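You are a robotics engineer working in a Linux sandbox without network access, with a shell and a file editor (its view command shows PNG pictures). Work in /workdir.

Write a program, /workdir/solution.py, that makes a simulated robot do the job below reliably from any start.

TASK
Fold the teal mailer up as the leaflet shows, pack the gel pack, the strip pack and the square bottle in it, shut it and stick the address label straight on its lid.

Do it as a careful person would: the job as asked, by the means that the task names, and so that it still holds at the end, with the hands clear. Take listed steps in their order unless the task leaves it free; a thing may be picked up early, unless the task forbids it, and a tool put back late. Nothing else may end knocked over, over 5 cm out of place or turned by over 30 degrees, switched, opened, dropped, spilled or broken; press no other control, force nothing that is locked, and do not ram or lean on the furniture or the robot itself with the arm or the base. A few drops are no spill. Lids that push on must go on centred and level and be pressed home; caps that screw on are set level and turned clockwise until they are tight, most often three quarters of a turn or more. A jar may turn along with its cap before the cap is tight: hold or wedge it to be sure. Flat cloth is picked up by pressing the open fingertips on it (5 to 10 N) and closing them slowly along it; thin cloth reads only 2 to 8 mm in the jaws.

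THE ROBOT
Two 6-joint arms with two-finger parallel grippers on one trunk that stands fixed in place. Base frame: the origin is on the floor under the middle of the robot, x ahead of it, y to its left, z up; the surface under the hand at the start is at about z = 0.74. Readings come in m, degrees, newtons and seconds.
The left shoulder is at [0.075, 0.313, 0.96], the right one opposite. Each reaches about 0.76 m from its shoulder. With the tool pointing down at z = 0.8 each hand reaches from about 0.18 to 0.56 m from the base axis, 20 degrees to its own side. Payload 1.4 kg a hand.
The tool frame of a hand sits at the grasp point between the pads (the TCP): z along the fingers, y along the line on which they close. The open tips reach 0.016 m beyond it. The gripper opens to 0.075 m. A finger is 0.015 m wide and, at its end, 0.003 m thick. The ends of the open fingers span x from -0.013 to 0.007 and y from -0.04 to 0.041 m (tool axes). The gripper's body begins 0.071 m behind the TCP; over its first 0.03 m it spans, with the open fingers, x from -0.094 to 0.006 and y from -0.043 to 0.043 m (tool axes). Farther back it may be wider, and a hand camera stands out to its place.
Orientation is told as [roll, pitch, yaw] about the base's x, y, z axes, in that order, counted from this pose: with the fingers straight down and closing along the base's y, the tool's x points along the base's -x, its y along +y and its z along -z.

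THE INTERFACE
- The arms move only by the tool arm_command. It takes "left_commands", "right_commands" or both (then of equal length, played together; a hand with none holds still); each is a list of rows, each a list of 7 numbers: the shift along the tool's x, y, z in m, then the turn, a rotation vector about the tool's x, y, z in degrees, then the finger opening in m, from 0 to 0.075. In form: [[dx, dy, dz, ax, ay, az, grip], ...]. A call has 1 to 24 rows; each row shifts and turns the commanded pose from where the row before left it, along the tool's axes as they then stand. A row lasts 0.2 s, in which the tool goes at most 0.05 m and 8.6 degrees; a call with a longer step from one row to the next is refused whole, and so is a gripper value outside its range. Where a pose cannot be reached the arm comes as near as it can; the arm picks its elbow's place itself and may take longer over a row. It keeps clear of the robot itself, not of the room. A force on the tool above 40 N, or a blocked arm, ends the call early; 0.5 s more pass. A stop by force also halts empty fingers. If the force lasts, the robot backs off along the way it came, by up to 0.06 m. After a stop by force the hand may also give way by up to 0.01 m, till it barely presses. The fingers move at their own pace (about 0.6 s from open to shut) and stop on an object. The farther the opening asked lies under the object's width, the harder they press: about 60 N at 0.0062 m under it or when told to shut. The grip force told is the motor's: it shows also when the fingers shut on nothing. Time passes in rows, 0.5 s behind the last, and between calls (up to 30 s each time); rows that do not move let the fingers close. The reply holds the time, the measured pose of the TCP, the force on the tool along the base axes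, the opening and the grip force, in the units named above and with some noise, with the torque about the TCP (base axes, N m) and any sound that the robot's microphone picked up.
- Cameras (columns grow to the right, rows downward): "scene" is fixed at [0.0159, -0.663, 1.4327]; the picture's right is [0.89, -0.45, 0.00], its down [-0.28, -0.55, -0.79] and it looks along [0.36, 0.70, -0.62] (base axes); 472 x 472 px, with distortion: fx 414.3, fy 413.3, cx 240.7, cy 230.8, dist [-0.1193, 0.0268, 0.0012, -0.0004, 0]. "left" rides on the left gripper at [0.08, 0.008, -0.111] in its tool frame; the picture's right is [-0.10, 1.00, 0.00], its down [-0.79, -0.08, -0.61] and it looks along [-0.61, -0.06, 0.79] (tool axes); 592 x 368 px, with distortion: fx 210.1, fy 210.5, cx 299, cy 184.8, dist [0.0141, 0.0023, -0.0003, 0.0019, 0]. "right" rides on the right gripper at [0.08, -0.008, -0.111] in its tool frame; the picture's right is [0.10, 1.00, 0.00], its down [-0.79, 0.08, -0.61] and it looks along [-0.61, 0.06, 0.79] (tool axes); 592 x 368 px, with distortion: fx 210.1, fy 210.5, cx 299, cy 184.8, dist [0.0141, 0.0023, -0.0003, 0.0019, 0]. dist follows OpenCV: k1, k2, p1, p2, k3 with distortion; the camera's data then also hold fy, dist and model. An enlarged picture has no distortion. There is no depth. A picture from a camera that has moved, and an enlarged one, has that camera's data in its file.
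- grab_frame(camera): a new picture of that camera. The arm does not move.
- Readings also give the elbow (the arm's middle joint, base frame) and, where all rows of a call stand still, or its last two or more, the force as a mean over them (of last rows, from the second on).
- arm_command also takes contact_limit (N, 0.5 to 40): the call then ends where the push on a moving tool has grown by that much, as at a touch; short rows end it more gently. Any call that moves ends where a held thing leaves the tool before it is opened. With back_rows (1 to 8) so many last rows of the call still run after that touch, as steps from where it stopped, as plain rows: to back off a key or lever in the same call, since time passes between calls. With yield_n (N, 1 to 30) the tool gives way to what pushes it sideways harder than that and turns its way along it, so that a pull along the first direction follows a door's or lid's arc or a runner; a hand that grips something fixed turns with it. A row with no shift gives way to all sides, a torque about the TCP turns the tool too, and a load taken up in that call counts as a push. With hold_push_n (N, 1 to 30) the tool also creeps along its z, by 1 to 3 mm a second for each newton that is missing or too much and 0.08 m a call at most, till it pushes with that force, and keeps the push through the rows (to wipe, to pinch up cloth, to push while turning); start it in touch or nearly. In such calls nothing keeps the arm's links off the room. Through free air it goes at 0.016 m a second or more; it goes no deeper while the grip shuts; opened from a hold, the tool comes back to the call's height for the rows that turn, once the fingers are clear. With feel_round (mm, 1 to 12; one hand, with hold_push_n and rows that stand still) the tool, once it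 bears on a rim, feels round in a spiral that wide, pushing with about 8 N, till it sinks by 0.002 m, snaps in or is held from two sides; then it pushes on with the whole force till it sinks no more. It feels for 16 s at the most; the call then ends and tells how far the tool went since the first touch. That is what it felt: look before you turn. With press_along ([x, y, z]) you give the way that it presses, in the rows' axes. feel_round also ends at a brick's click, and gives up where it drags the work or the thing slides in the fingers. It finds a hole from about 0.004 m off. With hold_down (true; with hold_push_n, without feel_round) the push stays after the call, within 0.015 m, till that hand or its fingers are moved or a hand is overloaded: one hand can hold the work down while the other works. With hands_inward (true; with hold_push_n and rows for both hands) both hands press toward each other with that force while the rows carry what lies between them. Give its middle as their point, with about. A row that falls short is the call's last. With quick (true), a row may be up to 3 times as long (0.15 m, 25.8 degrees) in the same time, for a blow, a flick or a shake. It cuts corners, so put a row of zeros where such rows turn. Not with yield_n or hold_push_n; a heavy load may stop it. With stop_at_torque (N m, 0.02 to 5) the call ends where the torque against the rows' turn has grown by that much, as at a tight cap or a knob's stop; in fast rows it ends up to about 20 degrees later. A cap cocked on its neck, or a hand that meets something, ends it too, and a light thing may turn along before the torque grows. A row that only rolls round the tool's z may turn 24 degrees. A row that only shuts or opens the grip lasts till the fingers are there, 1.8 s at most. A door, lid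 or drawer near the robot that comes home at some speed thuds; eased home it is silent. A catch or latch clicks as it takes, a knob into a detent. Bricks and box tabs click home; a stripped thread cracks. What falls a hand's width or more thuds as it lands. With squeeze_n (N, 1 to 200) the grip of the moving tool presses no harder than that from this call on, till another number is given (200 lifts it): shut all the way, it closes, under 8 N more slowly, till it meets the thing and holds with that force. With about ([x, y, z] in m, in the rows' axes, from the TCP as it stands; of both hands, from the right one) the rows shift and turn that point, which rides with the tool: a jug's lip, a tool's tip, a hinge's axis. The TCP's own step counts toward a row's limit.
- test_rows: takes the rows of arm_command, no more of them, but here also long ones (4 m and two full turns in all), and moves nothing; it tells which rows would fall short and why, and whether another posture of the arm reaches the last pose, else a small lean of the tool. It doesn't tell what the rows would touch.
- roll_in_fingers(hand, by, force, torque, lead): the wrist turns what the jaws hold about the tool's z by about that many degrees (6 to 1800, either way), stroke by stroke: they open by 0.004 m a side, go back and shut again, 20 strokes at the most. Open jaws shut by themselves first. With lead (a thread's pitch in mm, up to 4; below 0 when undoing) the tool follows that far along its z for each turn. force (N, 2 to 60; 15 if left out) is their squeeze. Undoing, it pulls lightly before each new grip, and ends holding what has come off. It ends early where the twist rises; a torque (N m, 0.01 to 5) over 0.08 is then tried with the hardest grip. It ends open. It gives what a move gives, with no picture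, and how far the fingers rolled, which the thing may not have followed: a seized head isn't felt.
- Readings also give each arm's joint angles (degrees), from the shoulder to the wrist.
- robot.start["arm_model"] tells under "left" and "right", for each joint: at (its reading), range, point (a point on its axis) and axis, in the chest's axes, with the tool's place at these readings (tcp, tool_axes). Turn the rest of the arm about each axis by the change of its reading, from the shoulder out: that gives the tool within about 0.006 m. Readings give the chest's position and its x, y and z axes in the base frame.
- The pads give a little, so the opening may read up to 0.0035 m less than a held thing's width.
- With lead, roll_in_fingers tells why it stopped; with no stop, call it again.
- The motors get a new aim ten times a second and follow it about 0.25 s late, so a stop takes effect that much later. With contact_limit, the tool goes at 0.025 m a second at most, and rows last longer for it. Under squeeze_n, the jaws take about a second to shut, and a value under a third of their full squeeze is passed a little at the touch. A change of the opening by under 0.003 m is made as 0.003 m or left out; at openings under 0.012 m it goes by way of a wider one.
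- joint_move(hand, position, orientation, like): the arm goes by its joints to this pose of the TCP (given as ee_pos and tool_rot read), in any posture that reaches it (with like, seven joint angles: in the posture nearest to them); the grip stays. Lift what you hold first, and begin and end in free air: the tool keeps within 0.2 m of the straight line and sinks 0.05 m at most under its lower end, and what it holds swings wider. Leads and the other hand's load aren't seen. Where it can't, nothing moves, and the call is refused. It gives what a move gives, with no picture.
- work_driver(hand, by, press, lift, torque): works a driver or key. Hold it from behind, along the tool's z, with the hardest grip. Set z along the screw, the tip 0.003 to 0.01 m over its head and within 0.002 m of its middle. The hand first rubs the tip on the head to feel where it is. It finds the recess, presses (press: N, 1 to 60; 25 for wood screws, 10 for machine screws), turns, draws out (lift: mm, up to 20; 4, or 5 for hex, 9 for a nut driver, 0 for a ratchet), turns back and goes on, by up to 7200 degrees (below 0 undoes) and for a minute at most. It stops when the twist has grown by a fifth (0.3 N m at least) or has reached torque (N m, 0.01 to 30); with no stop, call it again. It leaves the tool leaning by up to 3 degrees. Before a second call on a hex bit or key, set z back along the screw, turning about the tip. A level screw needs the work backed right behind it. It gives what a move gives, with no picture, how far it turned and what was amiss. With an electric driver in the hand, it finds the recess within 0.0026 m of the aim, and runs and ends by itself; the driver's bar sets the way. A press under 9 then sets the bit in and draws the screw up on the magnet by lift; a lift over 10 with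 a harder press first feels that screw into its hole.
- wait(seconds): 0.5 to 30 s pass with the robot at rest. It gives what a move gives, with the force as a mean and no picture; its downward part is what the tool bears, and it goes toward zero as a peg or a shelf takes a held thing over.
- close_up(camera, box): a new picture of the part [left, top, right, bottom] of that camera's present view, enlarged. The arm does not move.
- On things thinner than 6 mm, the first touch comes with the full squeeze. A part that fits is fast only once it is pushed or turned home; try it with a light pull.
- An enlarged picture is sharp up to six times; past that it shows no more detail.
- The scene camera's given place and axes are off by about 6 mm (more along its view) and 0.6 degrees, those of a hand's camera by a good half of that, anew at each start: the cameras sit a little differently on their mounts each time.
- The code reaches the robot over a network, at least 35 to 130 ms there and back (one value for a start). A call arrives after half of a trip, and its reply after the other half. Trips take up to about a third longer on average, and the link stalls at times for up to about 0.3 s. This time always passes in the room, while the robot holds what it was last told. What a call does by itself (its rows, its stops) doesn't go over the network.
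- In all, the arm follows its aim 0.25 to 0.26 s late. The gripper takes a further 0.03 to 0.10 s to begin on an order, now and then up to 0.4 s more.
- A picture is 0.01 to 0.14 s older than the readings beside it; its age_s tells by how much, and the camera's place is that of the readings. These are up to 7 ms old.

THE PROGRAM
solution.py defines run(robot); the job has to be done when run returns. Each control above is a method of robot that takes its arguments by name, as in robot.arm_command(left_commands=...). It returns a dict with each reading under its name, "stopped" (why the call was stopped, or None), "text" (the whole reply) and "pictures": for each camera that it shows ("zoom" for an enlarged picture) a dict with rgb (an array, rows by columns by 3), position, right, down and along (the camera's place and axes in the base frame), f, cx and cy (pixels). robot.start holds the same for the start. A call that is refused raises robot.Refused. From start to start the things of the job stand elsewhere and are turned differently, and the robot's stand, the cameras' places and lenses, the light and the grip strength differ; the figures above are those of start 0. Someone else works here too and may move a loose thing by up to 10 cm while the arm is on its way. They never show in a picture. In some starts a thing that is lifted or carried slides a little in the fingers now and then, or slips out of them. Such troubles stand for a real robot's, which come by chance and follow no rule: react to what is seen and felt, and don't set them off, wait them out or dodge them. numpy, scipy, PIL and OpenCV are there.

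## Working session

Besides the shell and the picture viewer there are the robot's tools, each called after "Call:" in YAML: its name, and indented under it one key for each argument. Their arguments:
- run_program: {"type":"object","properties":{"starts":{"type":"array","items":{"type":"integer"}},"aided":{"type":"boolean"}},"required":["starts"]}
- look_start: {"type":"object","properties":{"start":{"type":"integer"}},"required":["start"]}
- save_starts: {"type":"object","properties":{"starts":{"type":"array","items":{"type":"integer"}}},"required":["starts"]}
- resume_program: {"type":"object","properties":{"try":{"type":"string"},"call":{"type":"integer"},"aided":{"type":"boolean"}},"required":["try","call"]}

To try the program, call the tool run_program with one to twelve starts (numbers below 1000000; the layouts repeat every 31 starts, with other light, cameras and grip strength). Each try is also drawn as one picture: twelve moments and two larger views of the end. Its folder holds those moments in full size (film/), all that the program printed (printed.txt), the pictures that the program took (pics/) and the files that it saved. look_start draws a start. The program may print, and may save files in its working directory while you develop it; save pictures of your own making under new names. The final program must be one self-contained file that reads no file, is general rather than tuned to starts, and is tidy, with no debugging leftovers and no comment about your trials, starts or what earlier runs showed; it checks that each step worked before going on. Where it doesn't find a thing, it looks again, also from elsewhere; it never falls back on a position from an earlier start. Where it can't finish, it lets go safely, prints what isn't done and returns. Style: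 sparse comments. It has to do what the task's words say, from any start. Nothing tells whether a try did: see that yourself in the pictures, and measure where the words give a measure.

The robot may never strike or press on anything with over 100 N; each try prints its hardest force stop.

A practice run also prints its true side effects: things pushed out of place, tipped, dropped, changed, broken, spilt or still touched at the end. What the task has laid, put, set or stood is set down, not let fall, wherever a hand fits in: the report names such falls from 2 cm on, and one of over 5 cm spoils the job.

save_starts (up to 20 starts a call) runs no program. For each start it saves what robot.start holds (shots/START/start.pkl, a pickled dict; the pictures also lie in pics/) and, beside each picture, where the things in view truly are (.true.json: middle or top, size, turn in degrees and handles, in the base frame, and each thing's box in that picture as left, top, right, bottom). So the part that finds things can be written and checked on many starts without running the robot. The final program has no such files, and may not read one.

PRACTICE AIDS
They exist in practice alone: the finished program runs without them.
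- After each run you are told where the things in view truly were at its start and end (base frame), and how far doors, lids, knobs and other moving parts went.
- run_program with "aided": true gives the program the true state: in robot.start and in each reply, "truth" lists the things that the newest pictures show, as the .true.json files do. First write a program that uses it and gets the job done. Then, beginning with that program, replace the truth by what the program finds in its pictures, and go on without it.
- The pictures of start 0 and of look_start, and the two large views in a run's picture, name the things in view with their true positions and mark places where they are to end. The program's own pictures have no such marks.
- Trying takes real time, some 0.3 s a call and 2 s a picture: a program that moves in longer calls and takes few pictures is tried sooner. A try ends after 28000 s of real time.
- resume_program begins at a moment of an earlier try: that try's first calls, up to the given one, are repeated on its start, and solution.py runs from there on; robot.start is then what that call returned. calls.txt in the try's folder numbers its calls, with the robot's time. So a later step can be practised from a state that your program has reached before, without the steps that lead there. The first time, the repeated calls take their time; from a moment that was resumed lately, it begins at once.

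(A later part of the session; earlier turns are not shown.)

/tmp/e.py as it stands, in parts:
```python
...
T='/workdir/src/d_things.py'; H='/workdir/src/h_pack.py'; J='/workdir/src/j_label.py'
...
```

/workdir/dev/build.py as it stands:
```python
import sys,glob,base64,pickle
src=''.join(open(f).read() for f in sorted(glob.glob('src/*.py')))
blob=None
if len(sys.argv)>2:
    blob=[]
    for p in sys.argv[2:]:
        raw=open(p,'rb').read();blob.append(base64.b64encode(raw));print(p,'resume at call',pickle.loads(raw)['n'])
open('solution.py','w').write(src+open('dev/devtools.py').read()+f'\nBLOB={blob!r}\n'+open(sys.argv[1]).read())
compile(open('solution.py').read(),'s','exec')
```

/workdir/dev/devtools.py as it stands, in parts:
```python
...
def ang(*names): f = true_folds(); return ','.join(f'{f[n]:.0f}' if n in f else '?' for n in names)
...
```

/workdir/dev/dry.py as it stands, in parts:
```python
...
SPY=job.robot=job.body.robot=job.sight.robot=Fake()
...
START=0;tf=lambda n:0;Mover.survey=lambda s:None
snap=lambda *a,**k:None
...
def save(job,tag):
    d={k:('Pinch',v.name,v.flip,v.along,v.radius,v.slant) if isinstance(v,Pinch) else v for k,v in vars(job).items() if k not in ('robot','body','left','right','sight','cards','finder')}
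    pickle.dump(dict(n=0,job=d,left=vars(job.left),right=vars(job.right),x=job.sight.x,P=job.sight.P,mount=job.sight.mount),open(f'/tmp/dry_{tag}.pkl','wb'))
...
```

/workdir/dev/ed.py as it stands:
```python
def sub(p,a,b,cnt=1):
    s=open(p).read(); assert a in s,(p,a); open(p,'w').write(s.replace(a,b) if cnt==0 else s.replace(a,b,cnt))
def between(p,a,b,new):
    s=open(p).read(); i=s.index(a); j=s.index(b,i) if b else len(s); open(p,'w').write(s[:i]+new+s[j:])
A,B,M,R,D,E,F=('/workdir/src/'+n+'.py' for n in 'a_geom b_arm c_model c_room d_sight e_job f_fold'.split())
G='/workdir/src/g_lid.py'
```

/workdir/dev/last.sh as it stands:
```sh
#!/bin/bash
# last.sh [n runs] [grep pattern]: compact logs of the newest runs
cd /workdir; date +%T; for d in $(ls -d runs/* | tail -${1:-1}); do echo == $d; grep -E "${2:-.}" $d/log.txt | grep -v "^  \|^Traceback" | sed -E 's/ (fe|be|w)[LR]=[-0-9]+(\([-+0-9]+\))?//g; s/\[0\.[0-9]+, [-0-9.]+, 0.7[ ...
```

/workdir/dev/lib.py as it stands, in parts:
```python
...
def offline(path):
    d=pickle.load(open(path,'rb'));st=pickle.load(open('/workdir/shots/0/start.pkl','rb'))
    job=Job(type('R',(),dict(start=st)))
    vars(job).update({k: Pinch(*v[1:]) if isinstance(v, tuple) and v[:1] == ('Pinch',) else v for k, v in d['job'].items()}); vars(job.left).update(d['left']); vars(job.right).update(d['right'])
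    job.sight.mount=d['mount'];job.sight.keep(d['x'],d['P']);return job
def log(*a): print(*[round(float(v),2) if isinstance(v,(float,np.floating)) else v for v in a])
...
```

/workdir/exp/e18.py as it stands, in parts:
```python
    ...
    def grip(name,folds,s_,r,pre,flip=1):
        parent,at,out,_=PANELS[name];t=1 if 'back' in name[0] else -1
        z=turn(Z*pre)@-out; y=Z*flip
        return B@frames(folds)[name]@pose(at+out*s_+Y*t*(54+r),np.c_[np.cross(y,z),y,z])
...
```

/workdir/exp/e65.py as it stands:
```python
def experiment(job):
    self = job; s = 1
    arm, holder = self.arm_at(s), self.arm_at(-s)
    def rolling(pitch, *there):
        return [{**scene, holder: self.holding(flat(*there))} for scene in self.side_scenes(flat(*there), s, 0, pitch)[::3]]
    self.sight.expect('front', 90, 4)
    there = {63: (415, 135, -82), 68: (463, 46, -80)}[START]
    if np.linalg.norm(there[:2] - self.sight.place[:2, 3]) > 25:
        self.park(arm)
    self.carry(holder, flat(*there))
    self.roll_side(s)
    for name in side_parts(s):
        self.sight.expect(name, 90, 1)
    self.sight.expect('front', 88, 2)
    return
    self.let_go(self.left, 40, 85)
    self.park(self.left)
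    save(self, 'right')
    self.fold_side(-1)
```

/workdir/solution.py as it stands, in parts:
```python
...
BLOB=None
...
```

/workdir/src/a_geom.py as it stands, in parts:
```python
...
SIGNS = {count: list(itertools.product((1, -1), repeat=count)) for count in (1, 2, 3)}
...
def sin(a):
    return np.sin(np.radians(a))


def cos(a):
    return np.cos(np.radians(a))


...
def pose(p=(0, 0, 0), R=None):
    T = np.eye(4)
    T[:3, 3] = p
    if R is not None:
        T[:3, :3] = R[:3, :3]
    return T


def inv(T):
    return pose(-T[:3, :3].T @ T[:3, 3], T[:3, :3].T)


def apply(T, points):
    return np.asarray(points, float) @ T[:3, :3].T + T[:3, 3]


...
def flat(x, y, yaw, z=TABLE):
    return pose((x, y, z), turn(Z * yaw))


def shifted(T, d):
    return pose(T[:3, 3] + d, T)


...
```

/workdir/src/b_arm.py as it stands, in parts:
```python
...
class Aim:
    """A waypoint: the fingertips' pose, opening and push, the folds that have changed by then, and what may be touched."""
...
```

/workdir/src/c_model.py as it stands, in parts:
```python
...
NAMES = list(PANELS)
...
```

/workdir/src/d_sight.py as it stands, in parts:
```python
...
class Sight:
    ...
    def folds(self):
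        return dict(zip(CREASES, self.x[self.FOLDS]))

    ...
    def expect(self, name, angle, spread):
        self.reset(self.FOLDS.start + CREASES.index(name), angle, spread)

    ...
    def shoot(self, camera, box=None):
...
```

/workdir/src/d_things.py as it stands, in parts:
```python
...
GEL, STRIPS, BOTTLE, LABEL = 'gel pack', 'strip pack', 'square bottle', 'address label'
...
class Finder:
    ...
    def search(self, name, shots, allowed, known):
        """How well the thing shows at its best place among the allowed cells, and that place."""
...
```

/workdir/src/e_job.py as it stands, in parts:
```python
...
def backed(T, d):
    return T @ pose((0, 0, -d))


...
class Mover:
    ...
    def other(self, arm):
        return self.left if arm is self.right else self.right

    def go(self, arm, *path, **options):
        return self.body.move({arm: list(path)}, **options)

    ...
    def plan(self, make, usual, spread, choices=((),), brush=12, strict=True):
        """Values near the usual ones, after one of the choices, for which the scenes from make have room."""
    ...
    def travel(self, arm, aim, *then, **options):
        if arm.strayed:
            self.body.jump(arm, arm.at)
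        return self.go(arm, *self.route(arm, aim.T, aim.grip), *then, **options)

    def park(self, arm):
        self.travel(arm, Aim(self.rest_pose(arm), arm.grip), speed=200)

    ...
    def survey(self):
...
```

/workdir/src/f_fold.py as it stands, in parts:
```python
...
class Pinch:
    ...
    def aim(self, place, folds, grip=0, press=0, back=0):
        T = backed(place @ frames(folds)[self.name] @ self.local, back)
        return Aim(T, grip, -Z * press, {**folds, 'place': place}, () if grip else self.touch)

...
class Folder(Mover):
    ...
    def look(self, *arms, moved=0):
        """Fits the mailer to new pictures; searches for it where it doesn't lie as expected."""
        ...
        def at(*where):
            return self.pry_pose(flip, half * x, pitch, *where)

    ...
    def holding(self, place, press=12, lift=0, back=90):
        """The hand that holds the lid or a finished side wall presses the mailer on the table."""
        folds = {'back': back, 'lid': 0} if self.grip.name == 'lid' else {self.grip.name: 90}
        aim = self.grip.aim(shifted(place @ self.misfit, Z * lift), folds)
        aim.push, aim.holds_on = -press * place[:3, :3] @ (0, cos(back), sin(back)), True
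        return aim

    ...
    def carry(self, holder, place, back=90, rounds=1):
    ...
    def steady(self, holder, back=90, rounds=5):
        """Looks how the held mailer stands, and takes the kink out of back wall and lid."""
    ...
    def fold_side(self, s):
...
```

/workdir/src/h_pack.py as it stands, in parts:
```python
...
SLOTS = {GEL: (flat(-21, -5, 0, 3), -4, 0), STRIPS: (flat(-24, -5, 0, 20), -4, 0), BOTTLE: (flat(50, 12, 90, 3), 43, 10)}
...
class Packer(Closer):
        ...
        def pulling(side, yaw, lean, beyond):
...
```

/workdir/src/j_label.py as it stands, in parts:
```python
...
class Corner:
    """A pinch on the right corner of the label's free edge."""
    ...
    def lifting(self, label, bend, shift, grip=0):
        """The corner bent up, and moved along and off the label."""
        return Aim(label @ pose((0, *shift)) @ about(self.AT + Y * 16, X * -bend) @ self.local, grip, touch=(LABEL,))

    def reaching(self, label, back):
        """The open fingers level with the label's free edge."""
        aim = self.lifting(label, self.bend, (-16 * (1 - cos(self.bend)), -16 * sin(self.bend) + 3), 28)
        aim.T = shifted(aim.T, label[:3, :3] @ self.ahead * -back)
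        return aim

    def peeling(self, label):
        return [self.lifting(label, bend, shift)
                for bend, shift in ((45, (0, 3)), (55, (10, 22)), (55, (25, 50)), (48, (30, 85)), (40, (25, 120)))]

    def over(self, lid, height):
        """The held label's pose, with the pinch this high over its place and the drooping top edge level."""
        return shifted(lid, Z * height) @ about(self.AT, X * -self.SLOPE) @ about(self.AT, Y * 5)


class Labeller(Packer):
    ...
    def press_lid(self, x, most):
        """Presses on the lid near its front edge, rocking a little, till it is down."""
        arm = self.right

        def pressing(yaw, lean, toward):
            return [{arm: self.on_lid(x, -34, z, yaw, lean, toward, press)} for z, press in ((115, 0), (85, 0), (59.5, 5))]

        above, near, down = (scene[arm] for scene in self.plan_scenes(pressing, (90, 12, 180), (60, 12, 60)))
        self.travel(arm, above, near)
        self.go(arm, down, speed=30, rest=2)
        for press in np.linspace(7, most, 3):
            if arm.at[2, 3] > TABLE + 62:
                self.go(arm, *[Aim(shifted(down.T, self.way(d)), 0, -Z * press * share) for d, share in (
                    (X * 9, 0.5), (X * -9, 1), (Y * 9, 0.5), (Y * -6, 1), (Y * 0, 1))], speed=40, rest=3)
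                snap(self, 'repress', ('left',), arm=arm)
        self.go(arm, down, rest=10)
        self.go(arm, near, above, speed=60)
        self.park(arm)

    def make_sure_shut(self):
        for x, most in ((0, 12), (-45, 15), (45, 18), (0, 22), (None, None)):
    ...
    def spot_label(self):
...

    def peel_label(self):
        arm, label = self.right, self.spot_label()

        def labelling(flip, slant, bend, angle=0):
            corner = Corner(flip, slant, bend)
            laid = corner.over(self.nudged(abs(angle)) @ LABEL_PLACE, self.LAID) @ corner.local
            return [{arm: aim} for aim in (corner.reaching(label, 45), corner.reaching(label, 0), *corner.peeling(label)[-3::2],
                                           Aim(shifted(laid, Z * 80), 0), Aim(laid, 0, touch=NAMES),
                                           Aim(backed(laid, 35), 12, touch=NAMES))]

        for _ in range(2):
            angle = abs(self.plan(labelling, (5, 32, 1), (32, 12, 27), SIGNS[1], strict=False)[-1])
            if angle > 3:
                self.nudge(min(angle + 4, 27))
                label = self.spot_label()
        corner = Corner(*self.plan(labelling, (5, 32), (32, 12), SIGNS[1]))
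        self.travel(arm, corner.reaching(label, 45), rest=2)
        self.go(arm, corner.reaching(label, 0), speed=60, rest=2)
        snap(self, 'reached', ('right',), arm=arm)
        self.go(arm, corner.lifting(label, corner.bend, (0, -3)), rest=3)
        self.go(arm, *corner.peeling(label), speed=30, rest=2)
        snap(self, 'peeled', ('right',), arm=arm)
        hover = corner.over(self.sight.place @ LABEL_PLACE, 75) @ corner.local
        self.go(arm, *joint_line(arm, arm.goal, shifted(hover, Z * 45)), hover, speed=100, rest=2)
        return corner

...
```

View /workdir/pics/m.png

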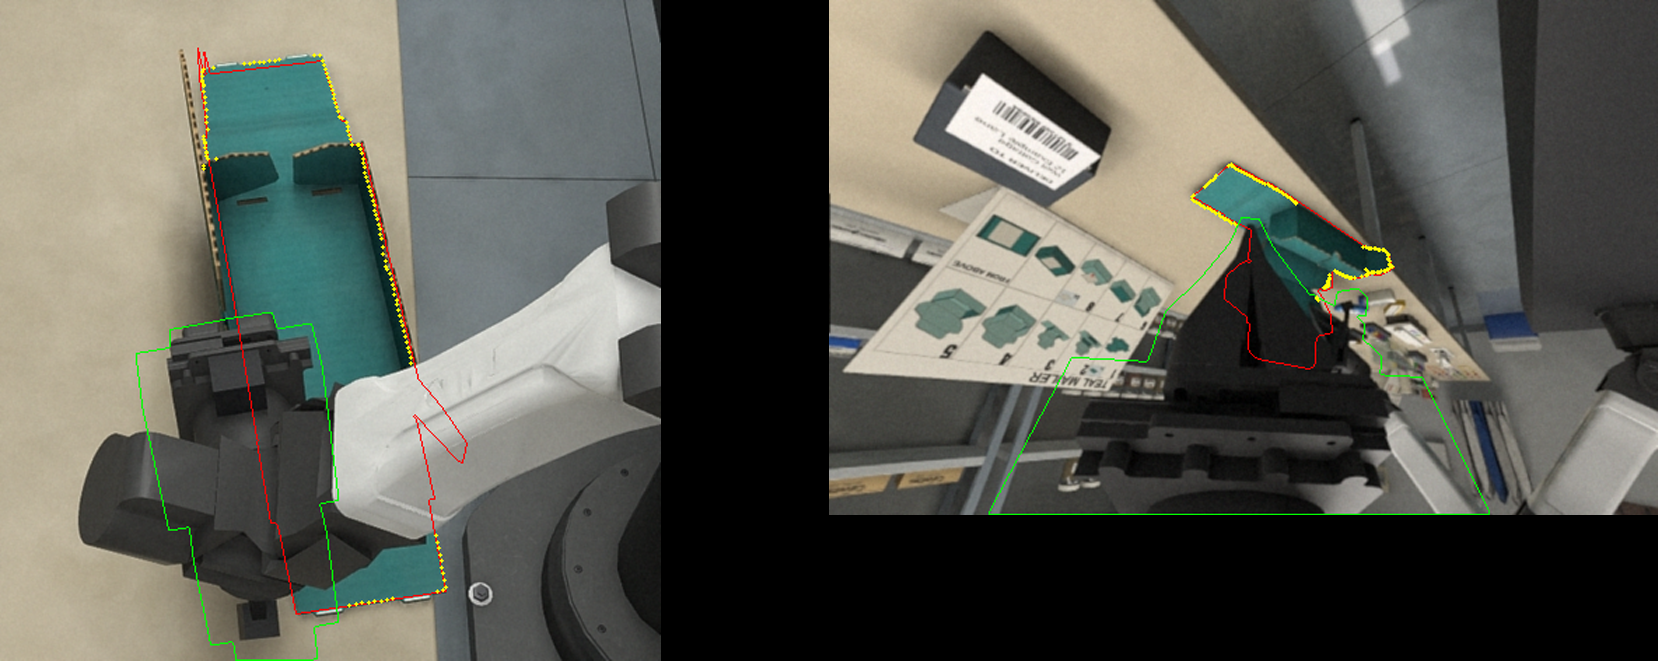

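```bash
cd /workdir && cat > /tmp/v2.py <<'E'
exec(open('dev/lib.py').read())
import re,os
for d in sorted(glob.glob('runs/09[0-7]_start*')):
    out=[]
    for tag in ('fold_back','ears1'):
        p=f'{d}/state_{tag}.pkl'
        if not os.path.exists(p): continue
        job=offline(p); S=job.sight
        txt=open(d+'/log.txt').read().split('SAVED '+tag)[0]
        l=[l for l in txt.split('\n') if '] look' in l]
        if not l or job.grip is None: continue
        l=l[-1]
        b=re.search(r' back=(\d+)\(([-+]\d+)',l); li=re.search(r' lid=(-?\d+)',l)
        y=apply(inv(S.place),job.left.at[:3,3])[1]-job.grip.aim(np.eye(4),{'back':90,'lid':0}).T[1,3]
        out.append(f"{tag} true {b[1]} lid {li[1] if li else 0} seen {b[2]} felt {np.degrees(np.arccos(y/58))-int(b[1]):+.0f}")
    if out: print(d,' | '.join(out))
E
python3 /tmp/v2.py
```

```text
runs/090_start0 ears1 true 88 lid 5 seen -1 felt +2
runs/090_start12 ears1 true 88 lid 0 seen -1 felt +1
runs/090_start20 ears1 true 88 lid 4 seen -1 felt +2
runs/090_start29 ears1 true 88 lid 0 seen -0 felt +3
runs/090_start3 ears1 true 55 lid 44 seen +30 felt +28
runs/090_start6 ears1 true 88 lid 4 seen +0 felt -2
runs/090_start7 ears1 true 36 lid 66 seen +49 felt +35
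runs/091_start11 ears1 true 87 lid 0 seen +1 felt -0
runs/091_start13 ears1 true 88 lid 0 seen -1 felt +1
runs/091_start16 ears1 true 89 lid 0 seen +0 felt +2
runs/091_start18 ears1 true 88 lid 0 seen -0 felt -1
runs/091_start2 ears1 true 88 lid 0 seen -1 felt +0
runs/091_start20 ears1 true 89 lid 0 seen -1 felt +0
runs/091_start23 ears1 true 88 lid 0 seen -1 felt +3
runs/091_start3 ears1 true 89 lid 0 seen -1 felt +2
runs/091_start30 ears1 true 88 lid 0 seen -0 felt -1
runs/091_start4 ears1 true 88 lid 0 seen -1 felt +1
runs/091_start7 ears1 true 89 lid 0 seen -1 felt +2
runs/091_start8 ears1 true 90 lid -0 seen -3 felt -1
runs/094_start13 fold_back true 87 lid 0 seen +1 felt -3 | ears1 true 89 lid 0 seen -1 felt +1
runs/094_start15 fold_back true 87 lid 0 seen -2 felt -1 | ears1 true 90 lid 0 seen +0 felt +1
runs/094_start16 fold_back true 90 lid 0 seen +1 felt -2 | ears1 true 87 lid 0 seen +0 felt +0
runs/094_start17 fold_back true 87 lid 0 seen -2 felt -3 | ears1 true 89 lid 0 seen -1 felt -0
runs/094_start18 fold_back true 90 lid 0 seen -1 felt -0 | ears1 true 89 lid 0 seen -1 felt -1
runs/094_start19 fold_back true 89 lid 0 seen +0 felt +3 | ears1 true 88 lid 0 seen -0 felt +3
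runs/094_start21 fold_back true 90 lid 0 seen -2 felt -0 | ears1 true 89 lid 0 seen -1 felt +0
runs/094_start22 fold_back true 86 lid 4 seen -1 felt -2 | ears1 true 89 lid 0 seen -1 felt +0
runs/094_start24 fold_back true 86 lid 0 seen -2 felt -2 | ears1 true 88 lid 0 seen -1 felt +2
runs/094_start25 fold_back true 92 lid 0 seen -1 felt -2 | ears1 true 88 lid 0 seen -0 felt -1
runs/094_start26 fold_back true 89 lid 0 seen -1 felt -2 | ears1 true 90 lid 0 seen -1 felt +1
runs/094_start28 fold_back true 87 lid 0 seen -1 felt -1 | ears1 true 89 lid 0 seen -2 felt -3
runs/097_start62 fold_back true 91 lid 0 seen +1 felt -2 | ears1 true 88 lid 3 seen -1 felt -0
runs/097_start63 fold_back true 86 lid 0 seen -1 felt -1 | ears1 true 89 lid 0 seen +0 felt +3
runs/097_start67 fold_back true 91 lid 0 seen -0 felt -2 | ears1 true 89 lid 0 seen -1 felt +0
runs/097_start68 fold_back true 86 lid 0 seen -1 felt -1 | ears1 true 91 lid 0 seen -1 felt +1
runs/097_start71 fold_back true 90 lid 0 seen -1 felt -2 | ears1 true 88 lid 4 seen -0 felt +1
runs/097_start72 fold_back true 91 lid 0 seen -1 felt -0 | ears1 true 88 lid 0 seen -1 felt +3
runs/097_start74 fold_back true 91 lid 0 seen -1 felt -2 | ears1 true 88 lid 0 seen -1 felt +0
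runs/097_start76 fold_back true 90 lid 0 seen -4 felt -1 | ears1 true 93 lid 0 seen -0 felt +1
runs/097_start77 fold_back true 86 lid 0 seen +2 felt -2 | ears1 true 87 lid 0 seen +0 felt +1
runs/097_start87 fold_back true 92 lid 0 seen -1 felt -1 | ears1 true 88 lid 0 seen -1 felt +1
runs/097_start89 fold_back true 90 lid 0 seen -1 felt +0 | ears1 true 89 lid 0 seen -1 felt +2
runs/097_start91 fold_back true 88 lid 0 seen -1 felt -0 | ears1 true 88 lid 0 seen -1 felt +2
```

```bash
cd /workdir && cat > /tmp/ed1.py <<'E'
exec(open('dev/ed.py').read())
between(F,"    def steady(self, holder","    def fold_side(self, s):",'''    def steady(self, holder, back=90, rounds=5):
        """Looks how the held mailer stands, and takes the kink out of back wall and lid."""
        by_lid, kink = self.grip.name == 'lid', 5
        for left in range(rounds, 0, -1):
            held = self.sight.place @ self.misfit
            self.go(holder, self.holding(self.sight.place, back=back), rest=1)
            self.sight.expect('back', back - np.clip(kink / 2, -3, 10) * by_lid, 7 if by_lid else 2)
            self.sight.expect('lid', 4, 7)
            self.look(self.other(holder), moved=7)
            self.misfit = inv(self.sight.place) @ held
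            if not by_lid:
                return
            # The lid is not always in view; the hand that holds it tells its place too.
            felt = (inv(self.sight.place) @ holder.at - self.grip.aim(np.eye(4), {'back': back, 'lid': 0}).T)[1, 3]
            kink = 0.7 * felt + 0.3 * 58 * (cos(self.sight.folds['back']) - cos(back))
            log('kink', felt, kink, ang('back'))
            self.sight.expect('back', back - kink, 3)
            if -4 < kink < 2.5 or left == 1:
                return
            self.misfit = self.misfit @ pose(-Y * np.clip(kink, -10, 15))

''')
E
python3 /tmp/ed1.py; python3 dev/build.py exp/e65.py runs/097_start63/state_ears1.pkl runs/097_start68/state_ears1.pkl
```

```text
runs/097_start63/state_ears1.pkl resume at call 178
runs/097_start68/state_ears1.pkl resume at call 206
```

Call:
resume_program:
  try: "097_start68"
  call: 206
  aided: true

```text
start 68: the program ran to its end; ended at 442 s after 59 calls; force stops 0; side effects: wj mailer lid is still touched; wj mailer left dust is still touched; picture: runs/109_start68/film.png
truly, at the start (base frame, m): teal mailer middle [0.43, -0.058, 0.741], turned -93.0 degrees; gel pack middle [0.517, 0.254, 0.748], turned 119.0 degrees; teal mailer inside top [0.434, -0.059, 0.743], turned -93.0 degrees; strip pack middle [0.413, 0.264, 0.748], turned 61.0 degrees; square bottle middle [0.606, 0.359, 0.755], turned 9.0 degrees; address label middle [0.504, -0.37, 0.815], turned -95.0 degrees; teal mailer right inner wall middle [0.421, -0.25, 0.741], turned to 0.0 degrees (shut 90.0, open 0.0); label feeder middle [0.54, -0.374, 0.777], turned -95.0 degrees; teal mailer right wall top middle [0.422, -0.218, 0.741], turned to 0.0 degrees (shut 90.0,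 open 0.0); teal mailer right front ear middle [0.343, -0.173, 0.741], turned to -0.0 degrees (shut 90.0, open 0.0); teal mailer right outer wall middle [0.424, -0.186, 0.741], turned to -0.0 degrees (shut 90.0, open 0.0); manifold lid middle [0.443, 0.724, 0.765], turned -90.0 degrees; teal mailer right back ear middle [0.506, -0.181, 0.741], turned to 0.0 degrees (shut 90.0, open 0.0)
truly, at the end (base frame, m): teal mailer middle [0.449, 0.049, 0.742], turned -77.0 degrees; gel pack middle [0.523, 0.446, 0.748], turned 120.0 degrees; teal mailer inside top [0.453, 0.05, 0.743], turned -77.0 degrees; strip pack middle [0.419, 0.496, 0.748], turned 60.0 degrees; square bottle middle [0.428, 0.373, 0.755], turned -1.0 degrees; address label middle [0.504, -0.37, 0.815], turned -95.0 degrees; teal mailer left lid wing middle [0.476, 0.166, 0.853], turned to 0.3 degrees (shut 90.0, open 0.0); teal mailer right wall top middle [0.47, -0.044, 0.8], turned to 89.5 degrees (shut 90.0, open 0.0); teal mailer right front ear middle [0.44, -0.051, 0.77], turned to 89.5 degrees (shut 90.0, open 0.0); teal mailer right inner wall middle [0.469, -0.04, 0.771], turned to 89.8 degrees (shut 90.0, open 0.0); teal mailer right outer wall middle [0.471, -0.047, 0.771], turned to 89.5 degrees (shut 90.0, open 0.0); teal mailer left back ear middle [0.475, 0.177, 0.769], turned to 0.0 degrees (shut 90.0, open 0.0); teal mailer right back ear middle [0.5, -0.037, 0.769], turned to 89.5 degrees (shut 90.0, open 0.0); teal mailer right lid wing middle [0.525, -0.045, 0.853], turned to 0.6 degrees (shut 90.0, open 0.0); teal mailer lid middle [0.501, 0.061, 0.852], turned to 1.7 degrees (shut 90.0, open 0.0); teal mailer back wall middle [0.502, 0.061, 0.771], turned to 89.6 degrees (shut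 90.0, open 0.0)
truly, parts that move: teal mailer right inner wall turns from 90 (shut) to 0 (open) degrees: 0 at the start, 0 to 104.8 on the way, 89.8 at the end; teal mailer right wall top turns from 90 (shut) to 0 (open) degrees: 0 at the start, 0 to 98.4 on the way, 89.5 at the end; teal mailer right front ear turns from 90 (shut) to 0 (open) degrees: -0 at the start, -0 to 90.1 on the way, 89.5 at the end; teal mailer right outer wall turns from 90 (shut) to 0 (open) degrees: -0 at the start, -0 to 90.5 on the way, 89.5 at the end; teal mailer right back ear turns from 90 (shut) to 0 (open) degrees: 0 at the start, 0 to 90.1 on the way, 89.5 at the end; teal mailer left lid wing turns from 90 (shut) to 0 (open) degrees: -0.7 at the start, -0.7 to 1 on the way, 0.3 at the end; teal mailer left back ear turns from 90 (shut) to 0 (open) degrees: 0 at the start, 0 to 0 on the way, 0 at the end; teal mailer lid turns from 90 (shut) to 0 (open) degrees: -1.5 at the start, -1.5 to 11.7 on the way, 1.7 at the end
```

```bash
cd /workdir && W=200 dev/last.sh 1 "look|kink|lifted|under|strip|rolled|Fail|Error|pressed|follow 40"
```

```text
12:24:19
== runs/109_start68
[8] look 0.66 [0 0] err [0.9 4.6 0 ] 0.7 lid=11(-2) front=92(+1) back=75(+10)
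[8] kink 18.46 14.48 75
[12] lifted t18 lid=-1 oR=1 back=68 oL=1 | r at [198.4 3.3 7.6] goal [194 4.3 11 ] F [-1.9 0.6 -0.4] w 0.0
[16] look 0.54 [-6 0] err [8.9 3.6 0 ] 0.6 lid=12(-13) front=92(+1) back=77(+11) iR=3(+0) tR=4(-1) oR=6(+2)
[16] kink 14.3 10.56 77
[19] look 0.79 [0 0] err [0.3 4 0 ] 0.5 lid=8(-2) front=92(+0) back=82(+1) iR=3(-0) tR=4(+0) oR=6(+1)
[19] kink 7.63 7.34 82
[22] look 0.8 [0 0] err [0 4.1 0 ] 0.5 lid=3(-1) front=92(+0) back=87(+1) iR=3(-0) tR=4(+1) oR=6(+0)
[22] kink 1.65 1.64 87
[23] under t0 iR=3 tR=4 lid=3 oR=6 back=87 oL=1 | r at [214.6 -25.2 7.2] goal [210 -23.3 11.3] F [-1.8 0.8 0.1] w 0.0
[26] follow 40 -6.74 1.69 r at [141.1 2.3 60.9] goal [147.8 4.3 58.9] F [-2.1 1 -1.1] w 42.2
[27] strip 0.6 0.93 69
[39] rolled t0 iR=52 oR=89 tR=98 lid=3 front=86 | r at [83.5 5.4 19.8] goal [87.5 4.3 19 ] F [1 -0 -2.6] w 35.0
[59] tab pressed o89.5 t89.5 i89.8 x90.91 at [100.1 -7.1 71.8] roll 0.9 F [-0.2 -0.6 3.6] w0.0 tilt 0 2
```

```bash
cd /workdir && cat > /tmp/ed1.py <<'E'
exec(open('dev/ed.py').read())
J='/workdir/src/j_label.py'
sub(F,"""            self.park(arm)
        self.carry(holder, flat(*there))
""","""            self.park(arm)
        self.carry(holder, flat(*there), rounds=3)
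""")
between(J,"    def peeling(self, label):","    def over(self, lid",'''    def pulling(self, label, out):
        """The corner drawn out level: a pull upward would tip the feeder."""
        return self.lifting(label, self.bend, (-out, -16 * sin(self.bend)))

    def leaving(self, label):
        return [self.lifting(label, bend, shift) for bend, shift in ((self.bend, (-20, 25)), (40, (0, 75)), (40, (25, 120)))]

''')
sub(J,"""            return [{arm: aim} for aim in (corner.reaching(label, 45), corner.reaching(label, 0), *corner.peeling(label)[-3::2],
                                           Aim(shifted(laid, Z * 80), 0), Aim(laid, 0, touch=NAMES),
                                           Aim(backed(laid, 35), 12, touch=NAMES))]""",
"""            return [{arm: aim} for aim in (corner.reaching(label, 45), corner.reaching(label, 0), corner.pulling(label, 35),
                                           corner.leaving(label)[-1], Aim(shifted(laid, Z * 80), 0), Aim(laid, 0, touch=NAMES),
                                           Aim(backed(laid, 35), 12, touch=NAMES))]""")
between(J,"        self.travel(arm, corner.reaching(label, 45), rest=2)","        hover = corner.over(","""        self.pull_label(corner, label)
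""")
sub(J,"    def peel_label(self):","""    def pull_label(self, corner, label):
        arm = self.right
        self.travel(arm, corner.reaching(label, 45), rest=2)
        self.go(arm, corner.reaching(label, 0), speed=60, rest=2)
        snap(self, 'reached', ('right',), arm=arm)
        self.go(arm, corner.lifting(label, corner.bend, (0, -3)), rest=3)
        for out in range(12, 70, 7):
            self.go(arm, corner.pulling(label, out), speed=35, rest=1)
            B = inv(label); log('P', out, apply(B, arm.at[:3, 3]), 'lag', arm.lag, 'F', B[:3, :3] @ arm.force, arm.width)
            if (arm.at - arm.goal)[:3, 3] @ label[:3, 1] < 6:
                break
        self.go(arm, *corner.leaving(label), speed=60, rest=2)
        snap(self, 'peeled', ('right',), arm=arm)

    def peel_label(self):""")
E
python3 /tmp/ed1.py; cat > exp/e67.py <<'E'
def ft(n):
    t = SPY.truth.get(n); return f"{(np.array(t['centre']) * 1000).round()} {t['yaw']} t{t['tilt']}" + ('' if n in SPY.fresh else ' old') if t else '?'
def experiment(job):
    self = job
    if not BLOB:
        job.survey(); job.spot_label()
        for n in SLOTS: job.things.pop(n, None)
        save(job, 'spotted')
    arm, label = self.right, self.places[LABEL]
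    def labelling(flip, slant, bend):
        corner = Corner(flip, slant, bend)
        return [{arm: aim} for aim in (corner.reaching(label, 45), corner.reaching(label, 0), corner.pulling(label, 35), corner.leaving(label)[-1])]
    corner = Corner(*self.plan(labelling, (5, 32), (32, 12), SIGNS[1] if START % 31 != 25 else ((-1,),), strict=False))
    log('P before', ft(LABEL), ft('label feeder'))
    self.pull_label(corner, label)
    self.sight.shoot('scene'); log('P after', ft(LABEL), ft('label feeder'))
E
python3 dev/build.py exp/e67.py; python3 dev/dry.py exp/e67.py 15 | tail -5
```

```text
robot time 0 cpu 0.0Traceback (most recent call last):
  File "/workdir/dev/dry.py", line 62, in <module>
    try: experiment(job)
         ~~~~~~~~~~^^^^^
  File "<string>", line 5, in experiment
NameError: name 'BLOB' is not defined
```

Call:
run_program:
  starts: [77,25,170,9,20]
  aided: true

```text
start 77: the program ran to its end; ended at 66 s after 43 calls; force stops 0; side effects: wj label is still touched; picture: runs/110_start77/film.png
truly, at the start (base frame, m): teal mailer middle [0.474, 0.003, 0.741], turned -87.0 degrees; gel pack middle [0.664, 0.285, 0.748], turned 114.0 degrees; teal mailer inside top [0.478, 0.003, 0.743], turned -87.0 degrees; strip pack middle [0.473, 0.314, 0.748], turned -19.0 degrees; square bottle middle [0.421, 0.43, 0.755], turned -115.0 degrees; address label middle [0.517, -0.391, 0.815], turned -56.0 degrees; teal mailer front wall middle [0.392, 0.0, 0.741], turned to 0.0 degrees (shut 90.0, open 0.0); teal mailer right front ear middle [0.398, -0.119, 0.741], turned to -0.0 degrees (shut 90.0, open 0.0); teal mailer left front ear middle [0.388, 0.118, 0.741], turned to -0.0 degrees (shut 90.0, open 0.0);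 teal mailer right outer wall middle [0.48, -0.124, 0.741], turned to -0.0 degrees (shut 90.0, open 0.0); teal mailer right wall top middle [0.481, -0.156, 0.741], turned to 0.0 degrees (shut 90.0, open 0.0); teal mailer right inner wall middle [0.483, -0.188, 0.741], turned to 0.0 degrees (shut 90.0, open 0.0); teal mailer left outer wall middle [0.469, 0.131, 0.741], turned to -0.0 degrees (shut 90.0, open 0.0); teal mailer left wall top middle [0.467, 0.163, 0.741], turned to 0.0 degrees (shut 90.0, open 0.0); teal mailer back wall middle [0.557, 0.007, 0.741], turned to -0.0 degrees (shut 90.0, open 0.0); teal mailer right back ear middle [0.561, -0.112, 0.741], turned to 0.0 degrees (shut 90.0, open 0.0)
truly, at the end (base frame, m): teal mailer middle [0.474, 0.003, 0.741], turned -87.0 degrees; gel pack middle [0.664, 0.285, 0.748], turned 114.0 degrees; teal mailer inside top [0.478, 0.003, 0.743], turned -87.0 degrees; strip pack middle [0.473, 0.314, 0.748], turned -19.0 degrees; square bottle middle [0.421, 0.43, 0.755], turned -115.0 degrees; address label middle [0.532, -0.386, 0.919], turned -53.0 degrees; label feeder middle [0.548, -0.37, 0.777], turned -55.0 degrees; teal mailer left front ear middle [0.388, 0.118, 0.741], turned to -0.0 degrees (shut 90.0, open 0.0); teal mailer left inner wall middle [0.466, 0.195, 0.741], turned to 0.0 degrees (shut 90.0, open 0.0); teal mailer left wall top middle [0.467, 0.163, 0.741], turned to 0.0 degrees (shut 90.0, open 0.0); teal mailer right inner wall middle [0.483, -0.188, 0.741], turned to 0.0 degrees (shut 90.0, open 0.0); teal mailer left outer wall middle [0.469, 0.131, 0.741], turned to -0.0 degrees (shut 90.0, open 0.0); teal mailer right wall top middle [0.481, -0.156, 0.741], turned to 0.0 degrees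 (shut 90.0, open 0.0); teal mailer right outer wall middle [0.48, -0.124, 0.741], turned to -0.0 degrees (shut 90.0, open 0.0); teal mailer front wall middle [0.392, 0.0, 0.741], turned to 0.0 degrees (shut 90.0, open 0.0); teal mailer left back ear middle [0.551, 0.125, 0.741], turned to 0.0 degrees (shut 90.0, open 0.0)
truly, parts that move: teal mailer front wall turns from 90 (shut) to 0 (open) degrees: 0 at the start, 0 to 0 on the way, 0 at the end; teal mailer right front ear turns from 90 (shut) to 0 (open) degrees: -0 at the start, -0 to -0 on the way, -0 at the end; teal mailer left front ear turns from 90 (shut) to 0 (open) degrees: -0 at the start, -0 to -0 on the way, -0 at the end; teal mailer right outer wall turns from 90 (shut) to 0 (open) degrees: -0 at the start, -0 to -0 on the way, -0 at the end; teal mailer right wall top turns from 90 (shut) to 0 (open) degrees: 0 at the start, 0 to 0 on the way, 0 at the end; teal mailer right inner wall turns from 90 (shut) to 0 (open) degrees: 0 at the start, 0 to 0 on the way, 0 at the end; teal mailer left outer wall turns from 90 (shut) to 0 (open) degrees: -0 at the start, -0 to -0 on the way, -0 at the end; teal mailer left wall top turns from 90 (shut) to 0 (open) degrees: 0 at the start, 0 to 0 on the way, 0 at the end

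start 25: the program ran to its end; ended at 68 s after 43 calls; force stops 0; side effects: wj label is still touched; picture: runs/110_start25/film.png
truly, at the start (base frame, m): teal mailer middle [0.461, -0.19, 0.741], turned -86.0 degrees; gel pack middle [0.649, 0.195, 0.748], turned 21.0 degrees; teal mailer inside top [0.465, -0.189, 0.743], turned -86.0 degrees; strip pack middle [0.532, 0.152, 0.748], turned -115.0 degrees; square bottle middle [0.396, 0.109, 0.755], turned -140.0 degrees; address label middle [0.613, -0.503, 0.815], turned -80.0 degrees; teal mailer front wall middle [0.379, -0.196, 0.741], turned to 0.0 degrees (shut 90.0, open 0.0); teal mailer right front ear middle [0.389, -0.314, 0.741], turned to -0.0 degrees (shut 90.0, open 0.0); teal mailer left front ear middle [0.371, -0.077, 0.741], turned to -0.0 degrees (shut 90.0, open 0.0); teal mailer right outer wall middle [0.471, -0.317, 0.741], turned to -0.0 degrees (shut 90.0, open 0.0); teal mailer left outer wall middle [0.452, -0.063, 0.741], turned to -0.0 degrees (shut 90.0, open 0.0); teal mailer right wall top middle [0.473, -0.349, 0.741], turned to 0.0 degrees (shut 90.0, open 0.0); teal mailer back wall middle [0.544, -0.184, 0.741], turned to -0.0 degrees (shut 90.0, open 0.0); teal mailer left wall top middle [0.449, -0.03, 0.741], turned to 0.0 degrees (shut 90.0, open 0.0); teal mailer right inner wall middle [0.475, -0.381, 0.741], turned to 0.0 degrees (shut 90.0, open 0.0); teal mailer right back ear middle [0.551, -0.302, 0.741], turned to 0.0 degrees (shut 90.0, open 0.0)
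truly, at the end (base frame, m): teal mailer middle [0.461, -0.19, 0.741], turned -86.0 degrees; gel pack middle [0.649, 0.195, 0.748], turned 21.0 degrees; teal mailer inside top [0.465, -0.189, 0.743], turned -86.0 degrees; strip pack middle [0.532, 0.152, 0.748], turned -115.0 degrees; square bottle middle [0.396, 0.109, 0.755], turned -140.0 degrees; address label middle [0.633, -0.506, 0.926], turned -77.0 degrees; label feeder middle [0.645, -0.497, 0.777], turned -81.0 degrees; teal mailer right inner wall middle [0.475, -0.381, 0.741], turned to 0.0 degrees (shut 90.0, open 0.0); teal mailer right wall top middle [0.473, -0.349, 0.741], turned to 0.0 degrees (shut 90.0, open 0.0); teal mailer right back ear middle [0.551, -0.302, 0.741], turned to 0.0 degrees (shut 90.0, open 0.0); teal mailer right lid wing middle [0.634, -0.285, 0.741], turned to 0.0 degrees (shut 90.0, open 0.0); teal mailer right outer wall middle [0.471, -0.317, 0.741], turned to -0.0 degrees (shut 90.0, open 0.0); teal mailer right front ear middle [0.389, -0.314, 0.741], turned to -0.0 degrees (shut 90.0, open 0.0); teal mailer left inner wall middle [0.447, 0.001, 0.741], turned to 0.0 degrees (shut 90.0, open 0.0); manifold lid middle [0.393, 0.624, 0.765], turned -90.0 degrees; teal mailer left wall top middle [0.449, -0.03, 0.741], turned to 0.0 degrees (shut 90.0, open 0.0)
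truly, parts that move: teal mailer front wall turns from 90 (shut) to 0 (open) degrees: 0 at the start, 0 to 0 on the way, 0 at the end; teal mailer right front ear turns from 90 (shut) to 0 (open) degrees: -0 at the start, -0 to -0 on the way, -0 at the end; teal mailer left front ear turns from 90 (shut) to 0 (open) degrees: -0 at the start, -0 to -0 on the way, -0 at the end; teal mailer right outer wall turns from 90 (shut) to 0 (open) degrees: -0 at the start, -0 to -0 on the way, -0 at the end; teal mailer left outer wall turns from 90 (shut) to 0 (open) degrees: -0 at the start, -0 to -0 on the way, -0 at the end; teal mailer right wall top turns from 90 (shut) to 0 (open) degrees: 0 at the start, 0 to 0 on the way, 0 at the end; teal mailer back wall turns from 90 (shut) to 0 (open) degrees: -0 at the start, -0 to -0 on the way, -0 at the end; teal mailer left wall top turns from 90 (shut) to 0 (open) degrees: 0 at the start, 0 to 0 on the way, 0 at the end

start 170: the program ran to its end; ended at 60 s after 40 calls; force stops 0; side effects: wj label is still touched; picture: runs/110_start170/film.png
truly, at the start (base frame, m): teal mailer middle [0.474, 0.003, 0.741], turned -87.0 degrees; gel pack middle [0.664, 0.285, 0.748], turned 114.0 degrees; teal mailer inside top [0.478, 0.003, 0.743], turned -87.0 degrees; strip pack middle [0.473, 0.314, 0.748], turned -19.0 degrees; square bottle middle [0.421, 0.43, 0.755], turned -115.0 degrees; address label middle [0.517, -0.391, 0.815], turned -56.0 degrees; teal mailer front wall middle [0.392, 0.0, 0.741], turned to 0.0 degrees (shut 90.0, open 0.0); teal mailer right front ear middle [0.398, -0.119, 0.741], turned to -0.0 degrees (shut 90.0, open 0.0); teal mailer left front ear middle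 [0.388, 0.118, 0.741], turned to -0.0 degrees (shut 90.0, open 0.0); teal mailer right outer wall middle [0.48, -0.124, 0.741], turned to -0.0 degrees (shut 90.0, open 0.0); teal mailer right wall top middle [0.481, -0.156, 0.741], turned to 0.0 degrees (shut 90.0, open 0.0); teal mailer right inner wall middle [0.483, -0.188, 0.741], turned to 0.0 degrees (shut 90.0, open 0.0); teal mailer left outer wall middle [0.469, 0.131, 0.741], turned to -0.0 degrees (shut 90.0, open 0.0); teal mailer left wall top middle [0.467, 0.163, 0.741], turned to 0.0 degrees (shut 90.0, open 0.0); teal mailer back wall middle [0.557, 0.007, 0.741], turned to -0.0 degrees (shut 90.0, open 0.0); teal mailer right back ear middle [0.561, -0.112, 0.741], turned to 0.0 degrees (shut 90.0, open 0.0)
truly, at the end (base frame, m): teal mailer middle [0.474, 0.003, 0.741], turned -87.0 degrees; gel pack middle [0.664, 0.285, 0.748], turned 114.0 degrees; teal mailer inside top [0.478, 0.003, 0.743], turned -87.0 degrees; strip pack middle [0.473, 0.314, 0.748], turned -19.0 degrees; square bottle middle [0.421, 0.43, 0.755], turned -115.0 degrees; address label middle [0.528, -0.385, 0.853], turned -56.0 degrees; label feeder middle [0.544, -0.377, 0.798], turned -56.0 degrees; teal mailer right inner wall middle [0.483, -0.188, 0.741], turned to 0.0 degrees (shut 90.0, open 0.0); teal mailer left front ear middle [0.388, 0.118, 0.741], turned to -0.0 degrees (shut 90.0, open 0.0); teal mailer left inner wall middle [0.466, 0.195, 0.741], turned to 0.0 degrees (shut 90.0, open 0.0); teal mailer right wall top middle [0.481, -0.156, 0.741], turned to 0.0 degrees (shut 90.0, open 0.0); teal mailer left wall top middle [0.467, 0.163, 0.741], turned to 0.0 degrees (shut 90.0, open 0.0); teal mailer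 left outer wall middle [0.469, 0.131, 0.741], turned to -0.0 degrees (shut 90.0, open 0.0); teal mailer right outer wall middle [0.48, -0.124, 0.741], turned to -0.0 degrees (shut 90.0, open 0.0); teal mailer right back ear middle [0.561, -0.112, 0.741], turned to 0.0 degrees (shut 90.0, open 0.0); teal mailer right front ear middle [0.398, -0.119, 0.741], turned to -0.0 degrees (shut 90.0, open 0.0)
truly, parts that move: teal mailer front wall turns from 90 (shut) to 0 (open) degrees: 0 at the start, 0 to 0 on the way, 0 at the end; teal mailer right front ear turns from 90 (shut) to 0 (open) degrees: -0 at the start, -0 to -0 on the way, -0 at the end; teal mailer left front ear turns from 90 (shut) to 0 (open) degrees: -0 at the start, -0 to -0 on the way, -0 at the end; teal mailer right outer wall turns from 90 (shut) to 0 (open) degrees: -0 at the start, -0 to -0 on the way, -0 at the end; teal mailer right wall top turns from 90 (shut) to 0 (open) degrees: 0 at the start, 0 to 0 on the way, 0 at the end; teal mailer right inner wall turns from 90 (shut) to 0 (open) degrees: 0 at the start, 0 to 0 on the way, 0 at the end; teal mailer left outer wall turns from 90 (shut) to 0 (open) degrees: -0 at the start, -0 to -0 on the way, -0 at the end; teal mailer left wall top turns from 90 (shut) to 0 (open) degrees: 0 at the start, 0 to 0 on the way, 0 at the end

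start 9: the program ran to its end; ended at 69 s after 47 calls; force stops 0; side effects: wj label is still touched; picture: runs/110_start9/film.png
truly, at the start (base frame, m): teal mailer middle [0.445, 0.014, 0.741], turned -60.0 degrees; gel pack middle [0.564, 0.258, 0.75], turned 93.0 degrees; teal mailer inside top [0.449, 0.016, 0.743], turned -60.0 degrees; strip pack middle [0.435, 0.327, 0.748], turned -3.0 degrees; square bottle middle [0.344, 0.281, 0.755], turned 99.0 degrees; address label middle [0.645, -0.225, 0.815], turned -93.0 degrees; teal mailer left inner wall middle [0.348, 0.179, 0.741], turned to -0.0 degrees (shut 90.0, open 0.0); teal mailer left wall top middle [0.364, 0.152, 0.741], turned to -0.0 degrees (shut 90.0, open 0.0); teal mailer left outer wall middle [0.381, 0.124, 0.741], turned to -0.0 degrees (shut 90.0, open 0.0); teal mailer left front ear middle [0.315, 0.075, 0.741], turned to -0.0 degrees (shut 90.0, open 0.0); teal mailer left back ear middle [0.456, 0.158, 0.742], turned to 0.0 degrees (shut 90.0, open 0.0); teal mailer left lid wing middle [0.533, 0.191, 0.741], turned to -0.0 degrees (shut 90.0, open 0.0); teal mailer front wall middle [0.374, -0.028, 0.741], turned to 0.0 degrees (shut 90.0, open 0.0); teal mailer back wall middle [0.517, 0.056, 0.741], turned to -0.0 degrees (shut 90.0, open 0.0); teal mailer lid middle [0.587, 0.097, 0.741], turned to -0.0 degrees (shut 90.0, open 0.0); teal mailer right front ear middle [0.435, -0.13, 0.741], turned to -0.0 degrees (shut 90.0, open 0.0)
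truly, at the end (base frame, m): teal mailer middle [0.445, 0.014, 0.741], turned -60.0 degrees; gel pack middle [0.564, 0.258, 0.75], turned 93.0 degrees; teal mailer inside top [0.449, 0.016, 0.743], turned -60.0 degrees; strip pack middle [0.435, 0.327, 0.748], turned -3.0 degrees; square bottle middle [0.344, 0.281, 0.755], turned 99.0 degrees; address label middle [0.664, -0.223, 0.912], turned -89.0 degrees; label feeder middle [0.647, -0.233, 0.777], turned -95.0 degrees; teal mailer right inner wall middle [0.542, -0.151, 0.741], turned to 0.0 degrees (shut 90.0, open 0.0); teal mailer left inner wall middle [0.348, 0.179, 0.741], turned to -0.0 degrees (shut 90.0, open 0.0); teal mailer right wall top middle [0.526, -0.124, 0.741], turned to 0.0 degrees (shut 90.0, open 0.0); teal mailer left wall top middle [0.364, 0.152, 0.741], turned to -0.0 degrees (shut 90.0, open 0.0); teal mailer right outer wall middle [0.51, -0.096, 0.741], turned to -0.0 degrees (shut 90.0, open 0.0); teal mailer left outer wall middle [0.381, 0.124, 0.741], turned to -0.0 degrees (shut 90.0, open 0.0); teal mailer right back ear middle [0.576, -0.047, 0.741], turned to 0.0 degrees (shut 90.0, open 0.0); teal mailer left back ear middle [0.456, 0.158, 0.742], turned to 0.0 degrees (shut 90.0, open 0.0); teal mailer left front ear middle [0.315, 0.075, 0.741], turned to -0.0 degrees (shut 90.0, open 0.0)
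truly, parts that move: teal mailer left inner wall turns from 90 (shut) to 0 (open) degrees: -0 at the start, -0 to -0 on the way, -0 at the end; teal mailer left wall top turns from 90 (shut) to 0 (open) degrees: -0 at the start, -0 to -0 on the way, -0 at the end; teal mailer left outer wall turns from 90 (shut) to 0 (open) degrees: -0 at the start, -0 to -0 on the way, -0 at the end; teal mailer left front ear turns from 90 (shut) to 0 (open) degrees: -0 at the start, -0 to -0 on the way, -0 at the end; teal mailer left back ear turns from 90 (shut) to 0 (open) degrees: 0 at the start, 0 to 0 on the way, 0 at the end; teal mailer left lid wing turns from 90 (shut) to 0 (open) degrees: -0 at the start, -0 to -0 on the way, -0 at the end; teal mailer front wall turns from 90 (shut) to 0 (open) degrees: 0 at the start, 0 to 0 on the way, 0 at the end; teal mailer back wall turns from 90 (shut) to 0 (open) degrees: -0 at the start, -0 to -0 on the way, -0 at the end

start 20: the program ran to its end; ended at 71 s after 49 calls; force stops 0; side effects: wj label is still touched; picture: runs/110_start20/film.png
truly, at the start (base frame, m): teal mailer middle [0.358, -0.155, 0.742], turned -56.0 degrees; gel pack middle [0.423, 0.174, 0.748], turned -161.0 degrees; teal mailer inside top [0.362, -0.153, 0.743], turned -56.0 degrees; strip pack middle [0.388, 0.281, 0.748], turned 96.0 degrees; square bottle middle [0.313, 0.133, 0.755], turned -64.0 degrees; address label middle [0.499, -0.391, 0.815], turned -114.0 degrees; teal mailer front wall middle [0.29, -0.202, 0.742], turned to -0.0 degrees (shut 90.0, open 0.0); teal mailer right front ear middle [0.358, -0.299, 0.742], turned to -0.0 degrees (shut 90.0, open 0.0); teal mailer right outer wall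 middle [0.43, -0.26, 0.742], turned to -0.0 degrees (shut 90.0, open 0.0); teal mailer back wall middle [0.427, -0.108, 0.742], turned to -0.0 degrees (shut 90.0, open 0.0); teal mailer right wall top middle [0.449, -0.287, 0.742], turned to -0.0 degrees (shut 90.0, open 0.0); teal mailer left front ear middle [0.224, -0.103, 0.742], turned to -0.0 degrees (shut 90.0, open 0.0); teal mailer right back ear middle [0.493, -0.207, 0.742], turned to -0.0 degrees (shut 90.0, open 0.0); teal mailer left outer wall middle [0.286, -0.05, 0.742], turned to -0.0 degrees (shut 90.0, open 0.0); teal mailer left inner wall middle [0.25, 0.003, 0.742], turned to -0.0 degrees (shut 90.0, open 0.0); teal mailer right inner wall middle [0.467, -0.313, 0.742], turned to -0.0 degrees (shut 90.0, open 0.0)
truly, at the end (base frame, m): teal mailer middle [0.342, -0.133, 0.742], turned -60.0 degrees; gel pack middle [0.423, 0.174, 0.748], turned -161.0 degrees; teal mailer inside top [0.346, -0.131, 0.743], turned -60.0 degrees; strip pack middle [0.388, 0.281, 0.748], turned 96.0 degrees; square bottle middle [0.313, 0.133, 0.755], turned -64.0 degrees; address label middle [0.51, -0.399, 0.923], turned -109.0 degrees; label feeder middle [0.481, -0.395, 0.777], turned -114.0 degrees; teal mailer right inner wall middle [0.437, -0.3, 0.742], turned to -0.0 degrees (shut 90.0, open 0.0); teal mailer right wall top middle [0.421, -0.272, 0.742], turned to -0.0 degrees (shut 90.0, open 0.0); teal mailer right outer wall middle [0.405, -0.244, 0.742], turned to 0.0 degrees (shut 90.0, open 0.0); teal mailer right front ear middle [0.33, -0.277, 0.742], turned to 0.0 degrees (shut 90.0, open 0.0); teal mailer right back ear middle [0.472, -0.196, 0.742], turned to 0.0 degrees (shut 90.0, open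 0.0); teal mailer left inner wall middle [0.248, 0.033, 0.742], turned to -0.0 degrees (shut 90.0, open 0.0); teal mailer right lid wing middle [0.539, -0.146, 0.742], turned to 0.0 degrees (shut 90.0, open 0.0); teal mailer left wall top middle [0.264, 0.006, 0.742], turned to -0.0 degrees (shut 90.0, open 0.0); teal mailer left lid wing middle [0.433, 0.042, 0.742], turned to 0.0 degrees (shut 90.0, open 0.0)
truly, parts that move: teal mailer front wall turns from 90 (shut) to 0 (open) degrees: -0 at the start, -0 to -0 on the way, -0 at the end; teal mailer right front ear turns from 90 (shut) to 0 (open) degrees: -0 at the start, -0 to -0 on the way, 0 at the end; teal mailer right outer wall turns from 90 (shut) to 0 (open) degrees: -0 at the start, -0 to -0 on the way, 0 at the end; teal mailer back wall turns from 90 (shut) to 0 (open) degrees: -0 at the start, -0 to -0 on the way, -0 at the end; teal mailer right wall top turns from 90 (shut) to 0 (open) degrees: -0 at the start, -0 to -0 on the way, -0 at the end; teal mailer left front ear turns from 90 (shut) to 0 (open) degrees: -0 at the start, -0 to -0 on the way, -0 at the end; teal mailer right back ear turns from 90 (shut) to 0 (open) degrees: -0 at the start, -0 to -0 on the way, 0 at the end; teal mailer left outer wall turns from 90 (shut) to 0 (open) degrees: -0 at the start, -0 to -0 on the way, -0 at the end
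```

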